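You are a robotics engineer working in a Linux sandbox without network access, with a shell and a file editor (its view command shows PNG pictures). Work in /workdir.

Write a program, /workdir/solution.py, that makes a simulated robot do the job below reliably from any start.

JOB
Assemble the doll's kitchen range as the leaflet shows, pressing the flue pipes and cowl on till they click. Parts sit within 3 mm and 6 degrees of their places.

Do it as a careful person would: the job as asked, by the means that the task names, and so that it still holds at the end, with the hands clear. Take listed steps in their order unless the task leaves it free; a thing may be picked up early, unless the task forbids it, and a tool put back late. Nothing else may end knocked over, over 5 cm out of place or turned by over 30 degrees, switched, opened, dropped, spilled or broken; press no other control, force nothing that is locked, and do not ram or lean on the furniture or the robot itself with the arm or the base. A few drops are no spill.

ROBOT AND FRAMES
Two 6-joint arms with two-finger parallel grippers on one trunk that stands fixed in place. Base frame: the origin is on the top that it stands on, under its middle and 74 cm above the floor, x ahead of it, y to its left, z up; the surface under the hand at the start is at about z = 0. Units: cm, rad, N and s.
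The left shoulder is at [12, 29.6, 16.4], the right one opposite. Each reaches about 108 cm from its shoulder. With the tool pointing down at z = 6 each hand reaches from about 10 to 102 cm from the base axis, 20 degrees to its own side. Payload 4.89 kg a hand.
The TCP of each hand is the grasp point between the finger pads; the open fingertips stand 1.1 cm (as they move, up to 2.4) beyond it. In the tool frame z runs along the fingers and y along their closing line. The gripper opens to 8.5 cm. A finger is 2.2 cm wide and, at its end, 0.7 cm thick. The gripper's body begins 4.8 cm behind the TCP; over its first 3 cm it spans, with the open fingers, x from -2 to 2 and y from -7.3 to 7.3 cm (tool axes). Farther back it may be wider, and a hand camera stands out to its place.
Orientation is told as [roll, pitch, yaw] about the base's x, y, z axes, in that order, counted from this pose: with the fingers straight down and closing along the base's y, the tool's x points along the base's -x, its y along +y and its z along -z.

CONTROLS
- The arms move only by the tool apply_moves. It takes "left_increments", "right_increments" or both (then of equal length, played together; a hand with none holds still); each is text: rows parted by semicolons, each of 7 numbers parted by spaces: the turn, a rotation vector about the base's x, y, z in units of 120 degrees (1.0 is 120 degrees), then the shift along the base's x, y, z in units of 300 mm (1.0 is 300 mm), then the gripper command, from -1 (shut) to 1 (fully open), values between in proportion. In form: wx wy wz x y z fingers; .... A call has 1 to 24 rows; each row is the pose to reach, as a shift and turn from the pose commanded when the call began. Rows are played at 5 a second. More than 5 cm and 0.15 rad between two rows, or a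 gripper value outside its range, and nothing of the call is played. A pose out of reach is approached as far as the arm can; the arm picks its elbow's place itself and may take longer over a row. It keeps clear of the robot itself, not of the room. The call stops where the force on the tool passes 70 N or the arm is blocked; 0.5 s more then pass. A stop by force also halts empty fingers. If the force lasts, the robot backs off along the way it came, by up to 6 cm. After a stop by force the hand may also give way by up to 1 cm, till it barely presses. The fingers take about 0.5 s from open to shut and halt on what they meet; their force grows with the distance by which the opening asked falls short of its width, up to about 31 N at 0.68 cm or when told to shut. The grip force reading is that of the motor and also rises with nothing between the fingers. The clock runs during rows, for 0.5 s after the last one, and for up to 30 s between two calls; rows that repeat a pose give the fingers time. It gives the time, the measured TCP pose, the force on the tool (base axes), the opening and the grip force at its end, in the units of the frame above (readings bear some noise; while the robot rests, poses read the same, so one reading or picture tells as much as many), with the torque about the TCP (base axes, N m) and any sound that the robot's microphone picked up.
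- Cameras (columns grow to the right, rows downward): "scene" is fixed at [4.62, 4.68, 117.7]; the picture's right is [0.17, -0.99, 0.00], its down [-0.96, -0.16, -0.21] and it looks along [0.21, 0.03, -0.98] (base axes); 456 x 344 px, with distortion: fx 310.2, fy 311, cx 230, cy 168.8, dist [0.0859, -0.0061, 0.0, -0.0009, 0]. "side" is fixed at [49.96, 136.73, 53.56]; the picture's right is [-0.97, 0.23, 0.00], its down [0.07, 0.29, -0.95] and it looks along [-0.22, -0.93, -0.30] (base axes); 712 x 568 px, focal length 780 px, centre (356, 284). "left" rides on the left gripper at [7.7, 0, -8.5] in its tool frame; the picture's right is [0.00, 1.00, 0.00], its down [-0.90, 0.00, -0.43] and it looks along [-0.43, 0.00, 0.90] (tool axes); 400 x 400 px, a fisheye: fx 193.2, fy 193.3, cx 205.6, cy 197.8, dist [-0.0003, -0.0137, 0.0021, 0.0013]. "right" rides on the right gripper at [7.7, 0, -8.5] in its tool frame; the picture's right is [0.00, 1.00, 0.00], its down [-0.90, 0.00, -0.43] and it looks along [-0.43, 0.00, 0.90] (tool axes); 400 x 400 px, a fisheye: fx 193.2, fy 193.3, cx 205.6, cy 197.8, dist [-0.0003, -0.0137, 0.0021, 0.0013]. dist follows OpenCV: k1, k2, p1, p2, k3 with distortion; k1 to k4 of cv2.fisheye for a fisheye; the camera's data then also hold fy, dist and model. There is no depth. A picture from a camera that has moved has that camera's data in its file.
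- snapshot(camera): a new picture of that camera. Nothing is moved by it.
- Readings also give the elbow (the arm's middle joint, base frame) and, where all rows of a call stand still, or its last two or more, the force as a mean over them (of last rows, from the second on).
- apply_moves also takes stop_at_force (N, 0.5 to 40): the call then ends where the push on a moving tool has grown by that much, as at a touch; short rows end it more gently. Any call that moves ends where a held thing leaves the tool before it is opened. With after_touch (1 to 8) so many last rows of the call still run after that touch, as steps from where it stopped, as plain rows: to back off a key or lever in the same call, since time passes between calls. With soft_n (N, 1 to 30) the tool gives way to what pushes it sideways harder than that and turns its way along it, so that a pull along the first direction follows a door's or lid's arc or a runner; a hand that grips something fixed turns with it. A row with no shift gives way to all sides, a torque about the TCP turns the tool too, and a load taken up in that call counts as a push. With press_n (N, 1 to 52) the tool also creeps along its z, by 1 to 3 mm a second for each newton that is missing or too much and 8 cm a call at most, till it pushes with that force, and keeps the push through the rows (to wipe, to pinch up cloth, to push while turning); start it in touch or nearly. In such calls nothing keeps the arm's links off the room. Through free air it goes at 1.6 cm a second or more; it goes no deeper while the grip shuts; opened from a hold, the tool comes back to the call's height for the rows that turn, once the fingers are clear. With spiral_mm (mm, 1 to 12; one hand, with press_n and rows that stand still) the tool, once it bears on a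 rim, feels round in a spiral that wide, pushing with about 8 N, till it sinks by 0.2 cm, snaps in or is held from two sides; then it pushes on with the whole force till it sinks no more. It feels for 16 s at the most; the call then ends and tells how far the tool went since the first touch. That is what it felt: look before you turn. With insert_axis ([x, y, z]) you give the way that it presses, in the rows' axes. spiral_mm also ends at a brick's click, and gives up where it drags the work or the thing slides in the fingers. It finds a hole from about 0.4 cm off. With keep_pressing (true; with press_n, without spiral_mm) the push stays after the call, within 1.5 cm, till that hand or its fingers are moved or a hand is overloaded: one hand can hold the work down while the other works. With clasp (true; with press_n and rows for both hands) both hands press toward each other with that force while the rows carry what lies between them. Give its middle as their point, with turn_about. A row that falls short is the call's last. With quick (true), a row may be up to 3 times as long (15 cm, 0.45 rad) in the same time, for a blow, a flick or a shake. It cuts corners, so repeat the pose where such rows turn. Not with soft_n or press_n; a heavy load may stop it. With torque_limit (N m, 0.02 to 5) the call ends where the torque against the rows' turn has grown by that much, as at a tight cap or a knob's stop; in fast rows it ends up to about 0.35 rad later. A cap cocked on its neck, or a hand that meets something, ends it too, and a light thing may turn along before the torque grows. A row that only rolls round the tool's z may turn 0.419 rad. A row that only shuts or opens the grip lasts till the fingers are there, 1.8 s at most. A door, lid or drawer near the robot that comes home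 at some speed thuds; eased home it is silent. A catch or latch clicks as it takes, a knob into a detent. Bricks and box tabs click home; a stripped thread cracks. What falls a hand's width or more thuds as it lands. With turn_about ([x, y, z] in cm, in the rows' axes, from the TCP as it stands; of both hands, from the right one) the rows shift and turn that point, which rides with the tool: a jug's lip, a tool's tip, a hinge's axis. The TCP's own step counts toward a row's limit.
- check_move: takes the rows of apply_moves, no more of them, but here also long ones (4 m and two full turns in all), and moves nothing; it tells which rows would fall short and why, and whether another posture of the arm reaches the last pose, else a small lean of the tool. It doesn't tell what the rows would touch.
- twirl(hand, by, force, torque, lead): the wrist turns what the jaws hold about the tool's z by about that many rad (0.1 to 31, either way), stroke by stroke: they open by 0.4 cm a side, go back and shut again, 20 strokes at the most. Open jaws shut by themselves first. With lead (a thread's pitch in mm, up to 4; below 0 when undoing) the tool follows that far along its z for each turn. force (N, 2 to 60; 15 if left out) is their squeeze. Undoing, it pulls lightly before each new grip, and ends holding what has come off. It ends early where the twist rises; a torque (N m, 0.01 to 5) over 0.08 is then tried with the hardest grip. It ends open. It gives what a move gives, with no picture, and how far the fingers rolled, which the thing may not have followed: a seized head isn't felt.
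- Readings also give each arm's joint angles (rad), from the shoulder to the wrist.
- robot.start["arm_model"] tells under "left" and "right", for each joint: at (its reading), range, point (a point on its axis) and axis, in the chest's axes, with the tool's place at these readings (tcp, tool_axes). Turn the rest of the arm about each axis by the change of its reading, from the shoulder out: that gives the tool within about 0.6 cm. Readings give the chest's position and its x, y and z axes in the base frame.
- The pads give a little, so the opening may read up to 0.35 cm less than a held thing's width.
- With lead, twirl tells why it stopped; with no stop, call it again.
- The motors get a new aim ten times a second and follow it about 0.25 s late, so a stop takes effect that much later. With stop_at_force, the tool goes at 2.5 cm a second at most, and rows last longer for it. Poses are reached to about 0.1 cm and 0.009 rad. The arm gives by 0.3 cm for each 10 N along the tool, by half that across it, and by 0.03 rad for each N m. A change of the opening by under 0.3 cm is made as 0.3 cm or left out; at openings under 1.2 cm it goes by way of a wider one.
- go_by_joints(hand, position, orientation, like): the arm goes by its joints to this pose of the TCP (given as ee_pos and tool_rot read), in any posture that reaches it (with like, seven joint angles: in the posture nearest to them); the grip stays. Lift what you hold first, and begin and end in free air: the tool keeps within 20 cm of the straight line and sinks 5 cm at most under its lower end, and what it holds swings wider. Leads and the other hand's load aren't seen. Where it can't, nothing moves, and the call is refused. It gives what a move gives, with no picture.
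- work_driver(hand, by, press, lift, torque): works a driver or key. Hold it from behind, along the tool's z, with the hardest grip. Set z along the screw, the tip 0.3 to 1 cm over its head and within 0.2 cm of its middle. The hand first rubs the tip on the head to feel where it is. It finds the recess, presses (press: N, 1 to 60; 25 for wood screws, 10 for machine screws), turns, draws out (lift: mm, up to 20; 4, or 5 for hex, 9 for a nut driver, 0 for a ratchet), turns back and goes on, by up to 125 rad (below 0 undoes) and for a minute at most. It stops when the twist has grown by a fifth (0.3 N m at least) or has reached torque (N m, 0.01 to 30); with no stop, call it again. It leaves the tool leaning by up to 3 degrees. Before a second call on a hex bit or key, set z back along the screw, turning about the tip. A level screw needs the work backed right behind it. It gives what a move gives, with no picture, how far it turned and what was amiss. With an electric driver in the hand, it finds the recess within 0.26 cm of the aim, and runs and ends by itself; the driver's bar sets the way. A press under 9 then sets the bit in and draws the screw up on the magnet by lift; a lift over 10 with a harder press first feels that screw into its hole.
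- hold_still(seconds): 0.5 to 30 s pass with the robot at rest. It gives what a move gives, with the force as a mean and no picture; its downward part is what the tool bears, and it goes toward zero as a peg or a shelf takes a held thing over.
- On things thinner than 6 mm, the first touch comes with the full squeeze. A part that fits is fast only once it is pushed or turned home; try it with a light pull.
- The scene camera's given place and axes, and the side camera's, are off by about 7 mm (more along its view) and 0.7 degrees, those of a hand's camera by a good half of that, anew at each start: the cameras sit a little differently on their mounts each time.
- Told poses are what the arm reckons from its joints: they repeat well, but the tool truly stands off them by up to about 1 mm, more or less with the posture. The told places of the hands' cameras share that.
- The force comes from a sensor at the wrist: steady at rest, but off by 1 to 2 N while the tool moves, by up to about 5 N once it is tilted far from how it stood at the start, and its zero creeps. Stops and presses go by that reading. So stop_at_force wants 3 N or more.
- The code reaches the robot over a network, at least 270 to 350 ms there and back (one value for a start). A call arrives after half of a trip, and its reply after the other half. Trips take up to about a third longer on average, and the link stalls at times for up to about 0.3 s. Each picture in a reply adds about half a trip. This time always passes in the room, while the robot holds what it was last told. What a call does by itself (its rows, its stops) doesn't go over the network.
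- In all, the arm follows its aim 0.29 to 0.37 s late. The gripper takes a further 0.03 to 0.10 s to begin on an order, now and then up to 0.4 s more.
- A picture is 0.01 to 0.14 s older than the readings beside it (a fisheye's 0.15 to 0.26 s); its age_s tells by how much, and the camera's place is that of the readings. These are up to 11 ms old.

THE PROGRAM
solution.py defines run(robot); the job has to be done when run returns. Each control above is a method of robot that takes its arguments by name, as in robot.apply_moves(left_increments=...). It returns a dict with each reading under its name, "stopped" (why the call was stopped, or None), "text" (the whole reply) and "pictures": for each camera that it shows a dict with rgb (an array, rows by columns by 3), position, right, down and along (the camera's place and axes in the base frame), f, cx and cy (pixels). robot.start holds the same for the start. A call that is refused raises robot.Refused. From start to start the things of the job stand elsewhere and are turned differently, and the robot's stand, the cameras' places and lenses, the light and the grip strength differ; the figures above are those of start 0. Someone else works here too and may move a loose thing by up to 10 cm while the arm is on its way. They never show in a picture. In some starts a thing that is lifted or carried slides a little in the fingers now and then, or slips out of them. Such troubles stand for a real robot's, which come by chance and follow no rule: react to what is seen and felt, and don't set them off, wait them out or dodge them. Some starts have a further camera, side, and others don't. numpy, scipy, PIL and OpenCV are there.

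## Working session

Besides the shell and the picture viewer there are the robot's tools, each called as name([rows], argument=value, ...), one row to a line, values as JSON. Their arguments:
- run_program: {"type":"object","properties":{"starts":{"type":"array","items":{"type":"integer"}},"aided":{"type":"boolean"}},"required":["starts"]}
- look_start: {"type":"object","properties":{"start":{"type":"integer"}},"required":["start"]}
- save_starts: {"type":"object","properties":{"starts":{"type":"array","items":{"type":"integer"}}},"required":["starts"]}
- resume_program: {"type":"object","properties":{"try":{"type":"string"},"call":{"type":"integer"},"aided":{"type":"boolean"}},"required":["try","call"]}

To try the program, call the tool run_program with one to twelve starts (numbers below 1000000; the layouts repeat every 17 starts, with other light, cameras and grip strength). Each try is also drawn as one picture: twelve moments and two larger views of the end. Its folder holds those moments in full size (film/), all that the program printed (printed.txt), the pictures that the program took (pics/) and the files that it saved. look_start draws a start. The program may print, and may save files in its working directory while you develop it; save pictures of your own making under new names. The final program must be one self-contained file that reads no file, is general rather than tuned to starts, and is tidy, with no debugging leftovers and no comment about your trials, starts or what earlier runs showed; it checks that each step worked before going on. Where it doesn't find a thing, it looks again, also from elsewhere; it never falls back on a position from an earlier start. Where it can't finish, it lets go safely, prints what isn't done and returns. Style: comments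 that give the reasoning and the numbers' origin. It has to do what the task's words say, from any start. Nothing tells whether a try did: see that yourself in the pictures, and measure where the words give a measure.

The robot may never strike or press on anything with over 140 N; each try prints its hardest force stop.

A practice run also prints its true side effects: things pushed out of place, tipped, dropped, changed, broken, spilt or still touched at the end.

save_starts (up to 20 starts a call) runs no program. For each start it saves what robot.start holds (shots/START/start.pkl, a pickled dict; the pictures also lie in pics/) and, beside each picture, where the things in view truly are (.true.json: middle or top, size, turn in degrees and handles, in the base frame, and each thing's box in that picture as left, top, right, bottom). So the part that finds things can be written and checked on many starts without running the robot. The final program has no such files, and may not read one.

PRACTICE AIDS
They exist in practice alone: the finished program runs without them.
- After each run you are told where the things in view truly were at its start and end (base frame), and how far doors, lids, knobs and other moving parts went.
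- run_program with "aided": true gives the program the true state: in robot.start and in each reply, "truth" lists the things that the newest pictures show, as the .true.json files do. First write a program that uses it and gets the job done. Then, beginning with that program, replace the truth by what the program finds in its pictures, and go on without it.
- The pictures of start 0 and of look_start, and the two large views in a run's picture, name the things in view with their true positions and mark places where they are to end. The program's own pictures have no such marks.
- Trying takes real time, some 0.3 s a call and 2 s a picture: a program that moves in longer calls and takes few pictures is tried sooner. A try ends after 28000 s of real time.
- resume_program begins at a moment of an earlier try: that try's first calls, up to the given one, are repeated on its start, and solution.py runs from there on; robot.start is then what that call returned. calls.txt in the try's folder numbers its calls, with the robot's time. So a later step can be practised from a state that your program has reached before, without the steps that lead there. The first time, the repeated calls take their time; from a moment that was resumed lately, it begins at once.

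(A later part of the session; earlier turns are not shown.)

```bash
cd /workdir && ls -la . src dev runs
```

```text
.:
total 88
drwxr-xr-x  9 agent agent  4096 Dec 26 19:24 .
drwxr-xr-x 22 root  root   4096 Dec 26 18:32 ..
drwxr-xr-x  2 agent agent  4096 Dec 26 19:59 __pycache__
drwxr-xr-x  2 agent agent  4096 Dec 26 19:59 dev
drwxr-xr-x  2 agent agent  4096 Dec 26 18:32 pics
-rwxr-xr-x  1 agent agent   105 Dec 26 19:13 py
drwxr-xr-x  8 agent agent  4096 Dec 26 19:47 runs
drwxr-xr-x 19 agent agent  4096 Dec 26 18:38 shots
-rw-r--r--  1 agent agent 39331 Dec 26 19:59 solution.py
drwxr-xr-x  2 agent agent  4096 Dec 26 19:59 src
drwxr-xr-x  3 agent agent  4096 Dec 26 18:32 start0

dev:
total 100
drwxr-xr-x 2 agent agent  4096 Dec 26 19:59 .
drwxr-xr-x 9 agent agent  4096 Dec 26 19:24 ..
-rw-r--r-- 1 agent agent  2090 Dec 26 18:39 base0.py
-rwxr-xr-x 1 agent agent   173 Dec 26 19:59 build.sh
-rw-r--r-- 1 agent agent  2753 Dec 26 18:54 kin0.py
-rw-r--r-- 1 agent agent  1758 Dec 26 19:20 lay.py
-rw-r--r-- 1 agent agent  7914 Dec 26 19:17 meas.py
-rwxr-xr-x 1 agent agent   135 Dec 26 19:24 mk0.sh
-rw-r--r-- 1 agent agent  1320 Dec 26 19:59 mock.py
-rw-r--r-- 1 agent agent  8000 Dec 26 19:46 mv0.py
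-rw-r--r-- 1 agent agent  2348 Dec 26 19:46 p0.py
-rw-r--r-- 1 agent agent  1708 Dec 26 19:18 p1.py
-rw-r--r-- 1 agent agent  1496 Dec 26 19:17 par0.pkl
-rw-r--r-- 1 agent agent 17582 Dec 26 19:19 parts.pkl
-rw-r--r-- 1 agent agent  1810 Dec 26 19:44 prb.py
-rw-r--r-- 1 agent agent  5639 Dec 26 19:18 prt.py
-rw-r--r-- 1 agent agent  1160 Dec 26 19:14 rng.py
-rw-r--r-- 1 agent agent  1187 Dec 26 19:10 vw.py

runs:
total 32
drwxr-xr-x 8 agent agent 4096 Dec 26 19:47 .
drwxr-xr-x 9 agent agent 4096 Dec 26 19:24 ..
drwxr-xr-x 4 agent agent 4096 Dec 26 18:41 002_start0
drwxr-xr-x 4 agent agent 4096 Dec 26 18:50 003_start0
drwxr-xr-x 4 agent agent 4096 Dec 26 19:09 004_start0
drwxr-xr-x 4 agent agent 4096 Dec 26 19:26 005_start0
drwxr-xr-x 4 agent agent 4096 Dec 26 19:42 006_start0
drwxr-xr-x 4 agent agent 4096 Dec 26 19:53 007_start0

src:
total 56
drwxr-xr-x 2 agent agent  4096 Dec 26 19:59 .
drwxr-xr-x 9 agent agent  4096 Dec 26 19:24 ..
-rw-r--r-- 1 agent agent  2311 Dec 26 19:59 10_maths.py
-rw-r--r-- 1 agent agent  8335 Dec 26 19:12 20_shapes.py
-rw-r--r-- 1 agent agent  8947 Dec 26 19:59 30_models.py
-rw-r--r-- 1 agent agent 10687 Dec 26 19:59 40_robot.py
-rw-r--r-- 1 agent agent  7235 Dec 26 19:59 50_space.py
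```

```bash
cd /workdir && cat src/10_maths.py src/20_shapes.py
```

```text
import itertools
from dataclasses import dataclass
from functools import lru_cache

import cv2
import numpy as np
from scipy import ndimage, optimize
from scipy.spatial.transform import Rotation

# --------------------------------------------------------------------------
# Rigid motions. Lengths are in cm, poses are 4 x 4 matrices.
# --------------------------------------------------------------------------

X, Y, Z = np.eye(3)
DOWN = np.diag([-1.0, 1.0, -1.0])  # tool axes at roll = pitch = yaw = 0


def unit(v):
    v = np.asarray(v, float)
    return v / np.maximum(np.linalg.norm(v, axis=-1, keepdims=True), 1e-12)


def cross(u, v):
    return np.array([u[1] * v[2] - u[2] * v[1], u[2] * v[0] - u[0] * v[2], u[0] * v[1] - u[1] * v[0]])


def turn(vector):
    """Rotation matrix of a rotation vector in rad."""
    return cv2.Rodrigues(np.asarray(vector, float))[0]


def about(axis, degrees):
    return turn(unit(axis) * np.radians(degrees))


def turn_vector(matrix):
    return Rotation.from_matrix(matrix[:3, :3]).as_rotvec()


def pose(position=(0, 0, 0), rotation=np.eye(3)):
    matrix = np.eye(4)
    matrix[:3, :3], matrix[:3, 3] = rotation, position
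    return matrix


def inverse(a):
    return pose(-a[:3, :3].T @ a[:3, 3], a[:3, :3].T)


def apply(a, points):
    return np.asarray(points, float) @ a[:3, :3].T + a[:3, 3]


def shifted(a, shift):
    return pose(a[:3, 3] + shift, a[:3, :3])


def turned(a, rotation, centre):
    """Pose a, turned about a point that is given in the outer frame."""
    return pose(centre + rotation @ (a[:3, 3] - centre), rotation @ a[:3, :3])


def gap(a, b):
    """Distance in cm and angle in degrees between two poses."""
    cosine = (np.trace(a[:3, :3].T @ b[:3, :3]) - 1) / 2
    return np.linalg.norm(a[:3, 3] - b[:3, 3]), np.degrees(np.arccos(np.clip(cosine, -1, 1)))


def between(a, b, share):
    rotation = turn(share * turn_vector(b[:3, :3] @ a[:3, :3].T)) @ a[:3, :3]
    return pose(a[:3, 3] + share * (b[:3, 3] - a[:3, 3]), rotation)


def angle(u, v):
    return np.degrees(np.arccos(np.clip(unit(u) @ unit(v), -1, 1)))


def swing(u, v):
    """The shortest rotation that takes direction u to direction v."""
    axis = cross(u, v)
    return about(axis if np.linalg.norm(axis) > 1e-9 else cross(u, [0.6, 0.8, 0.1]), angle(u, v))


# --------------------------------------------------------------------------
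# Shapes: unions of boxes and cones, less holes. They give the edges that a
# camera would see, the colour along each ray and the distance to a point.
# --------------------------------------------------------------------------

class Box:
    def __init__(self, xs, ys, zs, paint, at=np.eye(4)):
        corners = np.sort(np.array([xs, ys, zs], float), axis=1)
        self.at = at @ pose(corners.mean(axis=1))
        self.half = (corners[:, 1] - corners[:, 0]) / 2
        self.paint = paint

    def span(self, eye, rays):
        """Where the rays enter and leave the solid."""
        rays = np.where(np.abs(rays) < 1e-9, 1e-9, rays)
        middle, reach = -eye / rays, self.half / np.abs(rays)
        near, far = middle - reach, middle + reach
        return (np.maximum(np.maximum(near[:, 0], near[:, 1]), near[:, 2]),
                np.minimum(np.minimum(far[:, 0], far[:, 1]), far[:, 2]))

    def normals(self, points):
        return np.eye(3)[np.argmax(np.abs(points) - self.half, axis=1)] * np.sign(points)

    def distance(self, points):
        out = np.abs(points) - self.half
        return np.linalg.norm(np.maximum(out, 0), axis=-1) + np.minimum(out.max(axis=-1), 0)

    def creases(self, step):
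        points, tangents = [], []
        for axis in range(3):
            along = spread(self.half[axis], step)
            for signs in itertools.product((-1, 1), repeat=2):
                line = np.tile(np.insert(signs, axis, 0) * self.half, (len(along), 1))
                line[:, axis] = along
                points.append(line)
                tangents.append(np.tile(np.eye(3)[axis], (len(along), 1)))
        return np.vstack(points), np.vstack(tangents)

    def limbs(self, eye, step):
        return np.zeros((0, 3)), np.zeros((0, 3))


class Cone:
    def __init__(self, zs, radii, paint, at=np.eye(4)):
        self.at = at @ pose([0, 0, (zs[0] + zs[1]) / 2])
        self.radius = (radii[0] + radii[1]) / 2
        self.slope = (radii[1] - radii[0]) / (zs[1] - zs[0])
        self.half = np.array([max(radii), max(radii), abs(zs[1] - zs[0]) / 2])
        self.paint = paint

    def span(self, eye, rays):
        rise = np.where(np.abs(rays[:, 2]) < 1e-9, 1e-9, rays[:, 2])
        middle, reach = -eye[2] / rise, self.half[2] / np.abs(rise)
        radius, growth = self.radius + self.slope * eye[2], self.slope * rise
        a = rays[:, 0] ** 2 + rays[:, 1] ** 2 - growth ** 2 + 1e-12
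        b = rays[:, :2] @ eye[:2] - radius * growth
        square = b ** 2 - a * (eye[:2] @ eye[:2] - radius ** 2)
        root = np.sqrt(np.maximum(square, 0)) / np.abs(a)
        first, second = -b / a - root, -b / a + root
        # A ray that is steeper than the cone's side stays in it to one end.
        near = np.where(a > 0, first, np.where(growth > 0, second, -np.inf))
        far = np.where(a > 0, second, np.where(growth > 0, np.inf, first))
        far = np.where((square < 0) & (a > 0), -np.inf, far)
        return np.maximum(near, middle - reach), np.minimum(far, middle + reach)

    def outside(self, points):
        side = np.hypot(points[..., 0], points[..., 1]) - self.radius - self.slope * points[..., 2]
        return side / np.hypot(1, self.slope), np.abs(points[..., 2]) - self.half[2]

    def normals(self, points):
        side, end = self.outside(points)
        outward = unit(unit(points * [1, 1, 0]) - self.slope * Z)
        return np.where((side > end)[:, None], outward, np.sign(points[:, 2:]) * Z)

    def distance(self, points):
        side, end = self.outside(points)
        return np.hypot(np.maximum(side, 0), np.maximum(end, 0)) + np.minimum(np.maximum(side, end), 0)

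    def creases(self, step):
        points, tangents = [], []
        for z in (-self.half[2], self.half[2]):
            radius = self.radius + self.slope * z
            angles = spread(np.pi, step / max(radius, step))
            ring = np.column_stack([np.cos(angles), np.sin(angles), 0 * angles])
            points.append(radius * ring + z * Z)
            tangents.append(np.cross(Z, ring))
        return np.vstack(points), np.vstack(tangents)

    def limbs(self, eye, step):
        """The two lines along which the side turns away from the eye."""
        cosine = (self.radius + self.slope * eye[2]) / max(np.hypot(eye[0], eye[1]), 1e-9)
        z = spread(self.half[2], step / np.hypot(1, self.slope))[:, None]
        points, tangents = [], []
        for sign in (-1, 1):
            bearing = np.arctan2(eye[1], eye[0]) + sign * np.arccos(np.clip(cosine, -1, 1))
            outward = np.array([np.cos(bearing), np.sin(bearing), 0])
            points.append((self.radius + self.slope * z) * outward + z * Z)
            tangents.append(np.tile(unit(self.slope * outward + Z), (len(z), 1)))
        return np.vstack(points), np.vstack(tangents)


def spread(half, step):
    """Evenly spaced values in -half..half, about a step apart."""
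    count = max(1, int(2 * half / step + 0.487))
    return ((np.arange(count) + 0.5) / count * 2 - 1) * half


def lathe(profile, paint, at=np.eye(4)):
    """Cones through a list of (height, radius) about the z axis."""
    return [Cone((a[0], b[0]), (a[1], b[1]), paint, at)
            for a, b in zip(profile, profile[1:]) if b[0] != a[0]]


def wire(points, radius, paint):
    """Rods from point to point."""
    points = np.array(points, float)
    return [Cone((0, np.linalg.norm(b - a)), (radius, radius), paint, pose(a, swing(Z, b - a)))
            for a, b in zip(points, points[1:])]


class Shape:
    def __init__(self, solids, holes=(), step=0.16):
        self.solids, self.holes, self.step = list(solids), list(holes), step
        self.members = self.solids + self.holes
        self.into = [inverse(s.at) for s in self.members]
        self.paints = np.array([s.paint for s in self.members])
        creases = [s.creases(step) for s in self.members]
        self.points = np.vstack([apply(s.at, c[0]) for s, c in zip(self.members, creases)])
        self.tangents = np.vstack([c[1] @ s.at[:3, :3].T for s, c in zip(self.members, creases)])
        self.skin = self.points[np.abs(self.distance(self.points)) < 0.005]
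        self.low, self.high = self.skin.min(axis=0), self.skin.max(axis=0)
        self.centre = (self.low + self.high) / 2
        self.radius = np.linalg.norm(self.skin - self.centre, axis=1).max() + step

    def distance(self, points):
        each = [s.distance(apply(into, points)) for s, into in zip(self.members, self.into)]
        result = np.min(each[:len(self.solids)], axis=0)
        for hole in each[len(self.solids):]:
            result = np.maximum(result, -hole)
        return result

    def edges(self, eye):
        points, tangents = [self.points], [self.tangents]
        for solid, into in zip(self.members, self.into):
            if isinstance(solid, Cone):
                p, t = solid.limbs(apply(into, eye), self.step)
                points.append(apply(solid.at, p))
                tangents.append(t @ solid.at[:3, :3].T)
        return np.vstack(points), np.vstack(tangents)

    def cast(self, eye, rays):
        """Depth of the first hit along each unit ray, and the member hit."""
        spans = [s.span(apply(into, eye), rays @ s.at[:3, :3]) for s, into in zip(self.members, self.into)]
        count = len(self.solids)
        near, far = np.array([s[0] for s in spans[:count]]), np.array([s[1] for s in spans[:count]])
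        member = np.repeat(np.arange(count)[:, None], len(rays), axis=1)
        for index, (enter, leave) in enumerate(spans[count:], count):
            within = (near > enter) & (near < leave)
            near, member = np.where(within, leave, near), np.where(within, index, member)
        near = np.where((near < far) & (near > 0), near, np.inf)
        first, columns = np.argmin(near, axis=0), np.arange(len(rays))
        return near[first, columns], member[first, columns]

    def normals(self, points, member):
        result = np.zeros_like(points)
        for index in np.unique(member):
            solid, chosen = self.members[index], member == index
            sign = 1 if index < len(self.solids) else -1
            result[chosen] = sign * solid.normals(apply(self.into[index], points[chosen])) @ solid.at[:3, :3].T
        return result
```

```bash
cd /workdir && cat src/30_models.py
```

```text
# --------------------------------------------------------------------------
# The kit and the workplace, as measured in the hand cameras' pictures.
# The range's frame: origin under the middle of its body on the board's top,
# x to its back, y to the left (the fire box's side), z up.
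# --------------------------------------------------------------------------

BOARD_TOP = 0.9
FLOOR, LEDGE, WALL_TOP, HOB_TOP = 2.8, 4.6, 8.4, 9.0  # heights in the range
FIRE_Y, OVEN_Y, INSIDE_X, GROOVE_X = 3.7, -2.4, 0.24, -2.41  # middles in the range
HOLE_X, HOLE_Y, FLUE_X = -0.71, 4.1, 2.14  # places on the hob
FORWARD = about(Y, -90)  # takes z to the range's front


def range_shape():
    tall = (FLOOR, WALL_TOP)
    solids = [Box((-6.2, 4.3), (-9, 9), (0, 1.17), "slate"),
              Box((-2.8, 2.8), (-6.2, 6.2), (2.4, FLOOR), "green"),
              Box((-4.2, -2.8), (1.75, 5.7), (2.4, FLOOR), "green"),  # apron
              Box((-2.8, -2.02), (1.5, 5.9), (4.35, LEDGE), "green"),  # sill
              Box((2.5, 2.8), (-6.2, 6.2), tall, "green")]
    solids += [Box((-2.8, 2.8), ys, tall, "green") for ys in ((-6.2, -5.9), (1.1, 1.5), (5.9, 6.2))]
    for ys in ((-5.9, -5.5), (0.7, 1.1), (1.5, 1.9), (5.5, 5.9)):  # lips of the grooves
        solids += [Box(xs, ys, tall, "green") for xs in ((-2.8, -2.62), (-2.2, -2.02))]
    solids += [Box((-2.02, 2.5), ys, (FLOOR, LEDGE), "black") for ys in ((1.5, 1.9), (5.5, 5.9))]
    rim = pose([INSIDE_X, OVEN_Y, FLOOR])
    for s in (-1, 1):
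        solids += [Box((1.25 * s, 1.65 * s), (-2.57, 2.57), (0, 0.3), "black", rim),
                   Box((-1.25, 1.25), (2.17 * s, 2.57 * s), (0, 0.3), "black", rim)]
    return Shape(solids, step=0.2)


RANGE = range_shape()
BOARD = Shape([Box((-7.7, 24.3), (-39, 39), (-BOARD_TOP, 0), "board")], step=1.0)
# Two slotted holders and two pegs are fixed on the board.
FIXTURES = [Shape([Box((4.0, 5.7), (20.3, 25.9), (0, 1.2), "wood")],
                  [Box((4.64, 5.06), (20.9, 25.3), (0, 2), "wood")]),
            Shape([Box((11.37, 13.23), (21, 29.05), (0, 1.2), "wood")],
                  [Box((12.08, 12.52), (21.5, 28.55), (0, 2), "wood")]),
            *(Shape([Cone((0, 0.85), (0.42, 0.42), "wood", pose([4.8, y, 0]))]) for y in (-22.5, -29.5))]
# The leaflet leans back by 36 degrees behind the board; this is the room it may take.
LEAFLET = Shape([Box((0, 20), (-32, 27), (0, 34), "paper", pose([24.3, 0, -BOARD_TOP], about(Y, 36)))], step=4)
# In the base frame: the walls, the shelf over the table's back, and the camera mast's foot.
ROOM = Shape([Box((72, 90), (-80, 100), (0, 120), "wall"), Box((-60, 90), (-80, -61.5), (0, 120), "wall"),
              Box((45, 90), (-80, 100), (68, 120), "wall")], step=20)
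MAST = Shape([Cone((0, 4.8), (5.3, 5.3), "robot"), Cone((4.8, 9), (4.6, 3.4), "robot"),
              Box((-7, 7), (-2.8, 2.8), (8.5, 12), "robot")], step=0.5)


@dataclass
class Pinch:
    """Two opposite faces that the pads can take: their middle, the closing
    line and the width. Round or sloping faces let the pads climb off."""
    point: tuple
    axis: np.ndarray
    width: float
    room: float = 1.0  # how much wider the jaws open on their way to it
    cost: float = 0.0


@dataclass(eq=False)
class Part:
    name: str
    shape: Shape
    seat: tuple  # where the middle of its underside ends, in the range
    order: int  # in how many turns about its z it looks the same
    pinches: list
    travel: float  # the straight way in, from where it first comes close
    play: float  # how far it may be off to the side on that way

    def __post_init__(self):
        self.turns = [pose(rotation=about(Z, 360 * i / self.order)) for i in range(self.order)]


ROUND = 24


def knob(at, scale):
    profile = [(0, 0.16), (0.43, 0.16), (0.43, 0.4), (0.9, 0.4), (1.03, 0.24)]
    return lathe(np.array(profile) * scale, "brass", pose(at, FORWARD))


def door(name, width, height, knob_y, seat):
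    shape = Shape([Box((-0.15, 0.15), (-width / 2, width / 2), (0, height), "cream"),
                   *knob((-0.15, knob_y, height / 2), (1, 1))])
    pinches = [Pinch((0, 0, height - 0.3), X, 0.3, 1.4),  # by its faces, where it stands
               Pinch((-0.8, knob_y, height / 2), Y, 0.8, 1.2, 1.0),  # by its knob, where it lies face up
               Pinch((0, 0, height - 0.5), Y, width, 0.9, 1.0)]  # by its edges, where it lies face down
    return Part(name, shape, seat, 1, pinches, height, 0.06)


def pipe(name, length, paint, height):
    profile = [(0, 0.82), (0.72, 0.82), (0.72, 0.75), (length - 0.3, 0.75), (length - 0.3, 0.81), (length, 0.81)]
    shape = Shape(lathe(profile, paint) + pin(pose([0, 0, length])), [Cone((-0.1, 1), (0.52, 0.52), paint)])
    return Part(name, shape, (FLUE_X, 0, height), ROUND, [Pinch((0, 0, length - 1.1), Y, 1.5, 1.2)], 1.0, 0.15)


def pin(at):
    return lathe([(0, 0.48), (0.72, 0.48), (0.96, 0.31)], "silver", at)


def kit():
    bars = [Box((c - 0.2, c + 0.2), (-1.8, 1.8), (0, 0.3), "black", pose(rotation=about(Z, a)))
            for c in (-0.96, 0, 0.96) for a in (0, 90)]
    walls = [Box((1.8, 2.1), (-2.1, 2.1), (0, 1.3), "black", pose(rotation=about(Z, a))) for a in range(0, 360, 90)]
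    tin = [Box((-1.15, 1.15), (-2.07, 2.07), (0, 1.37), "silver"),
           Box((-1, 1), (-1.5, 1.5), (1.37, 1.92), "loaf"), Box((-0.64, 0.64), (-1.87, 1.87), (1.37, 1.92), "loaf")]
    pan = Shape([Box((0, 5.1), (-1.55, 1.55), (0, 1.3), "black"), Box((-0.23, 0), (-1.72, 1.72), (0, 1.78), "cream"),
                 *knob((-0.23, 0, 0.87), (1.32, 1.17))], [Box((0.3, 4.8), (-1.26, 1.26), (0.3, 2), "black")])
    hob = Shape([Box((-2.9, 2.9), (-6.6, 6.6), (0.47, 1.07), "black"), *pin(pose([FLUE_X, 0, 1.07])),
                 *(Box((-1.88, 2.4), (5.5 * s, 5.78 * s), (0, 0.47), "black") for s in (-1, 1))],
                [Cone((-1, 1.1), (1.3, 1.3), "black", pose([HOLE_X, HOLE_Y * s, 0])) for s in (-1, 0, 1)])
    cowl = Shape(lathe([(0, 0.81), (1.2, 0.81), (1.2, 1.15), (1.38, 1.15), (2.08, 0.18)], "black"),
                 [Cone((-0.1, 1), (0.52, 0.52), "black")])
    pot = lathe([(0, 1.1), (0.4, 1.1), (0.4, 1.4), (0.6, 1.55), (2.6, 1.55)], "copper")
    for s in (-1, 1):
        pot += wire([(x, y * s, 2.19) for x, y in ((-0.39, 1.5), (-0.39, 1.88), (0.39, 1.88), (0.39, 1.5))],
                    0.06, "brass")
    cover = lathe([(0, 1.08), (0.4, 1.08), (0.4, 1.55), (0.62, 1.55), (0.72, 0.37), (1.23, 0.37),
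                   (1.23, 0.6), (2.0, 0.6), (2.15, 0.42)], "silver")
    lid = (lathe([(0, 1.2), (0.5, 1.2), (0.5, 1.55), (0.7, 1.55), (1.08, 0.3)], "copper")
           + lathe([(1.08, 0.3), (1.28, 0.3), (1.28, 0.49), (1.9, 0.49)], "black"))
    kettle = (lathe([(0, 1.05), (0.35, 1.05), (0.35, 1.35), (0.85, 1.57), (1.73, 1.57), (2.33, 1.29),
                     (2.7, 0.26), (2.7, 0.19), (3.05, 0.19)], "blue")
              + wire([(0, -1.4, 1.3), (0, -2.02, 1.82), (0, -2.19, 2.43)], 0.17, "blue")
              + wire([(0, 1.1 * np.cos(a), 2.4 + 1.51 * np.sin(a)) for a in np.linspace(0, np.pi, 7)], 0.14, "black"))
    return [  # in the leaflet's order; within step 9 the pot goes first, as it needs the room at its sides
        Part("grate", Shape(bars + walls), (INSIDE_X, FIRE_Y, LEDGE), 4,
             [Pinch((-1.95, 0, 1.0), X, 0.3, 1.0), Pinch((0, 0, 0.65), X, 4.2, 1.0, 2.0)], 3.8, 0.1),
        Part("loaf tin", Shape(tin), (INSIDE_X, OVEN_Y, FLOOR), 2,
             [Pinch((0, 0, 1.15), X, 2.3), Pinch((0, 0, 0.9), Y, 4.14, 1.0, 1.0)], 6.0, 0.1),
        Part("coal", Shape(lathe([(0, 1.62), (0.92, 1.62), (1.36, 1.3), (1.7, 0.72)], "coal")),
             (INSIDE_X, FIRE_Y, LEDGE + 0.3), ROUND, [Pinch((0, 0, 0.9), X, 3.2)], 4.0, 0.2),
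        Part("ash pan", pan, (-2.8, FIRE_Y, FLOOR), 1,
             [Pinch((-1.1, 0, 0.87), Y, 0.93, 1.2), Pinch((2.0, 0, 0.8), Y, 3.1, 1.0, 2.0)], 5.1, 0.2),
        door("fire door", 4.26, 3.78, -1.2, (GROOVE_X, FIRE_Y, LEDGE)),
        door("oven door", 6.85, 5.58, -2.35, (GROOVE_X, OVEN_Y, FLOOR)),
        Part("hob", hob, (0, 0, WALL_TOP - 0.47), 1, [Pinch((0, 0, 0.85), X, 5.8)], 0.5, 0.1),
        pipe("long pipe", 5.2, "black", HOB_TOP),
        pipe("brass pipe", 2.76, "brass", HOB_TOP + 5.2),
        Part("cowl", cowl, (FLUE_X, 0, HOB_TOP + 7.96), ROUND, [Pinch((0, 0, 1.28), Y, 2.3)], 1.0, 0.15),
        Part("pot", Shape(pot, [Cone((0.7, 3), (1.35, 1.35), "copper")]), (HOLE_X, 0, HOB_TOP - 0.4), 2,
             [Pinch((0, 0, 1.9), Y, 3.1, 1.5), Pinch((0, 0, 1.6), X, 3.1, 1.0, 1.0)], 0.5, 0.15),
        Part("cover", Shape(cover), (HOLE_X, HOLE_Y, HOB_TOP - 0.4), ROUND, [Pinch((0, 0, 1.65), Y, 1.2)], 0.5, 0.15),
        Part("kettle", Shape(kettle), (HOLE_X, -HOLE_Y, HOB_TOP - 0.4), 1,
             [Pinch((0, 0, 1.4), X, 3.15), *(Pinch((0, 0, 1.4), about(Z, a) @ X, 3.15, 1.0, 0.3) for a in (-30, 30))],
             0.5, 0.15),
        Part("lid", Shape(lid), (HOLE_X, 0, HOB_TOP + 1.7), ROUND, [Pinch((0, 0, 1.62), Y, 0.98)], 0.5, 0.12),
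    ]
```

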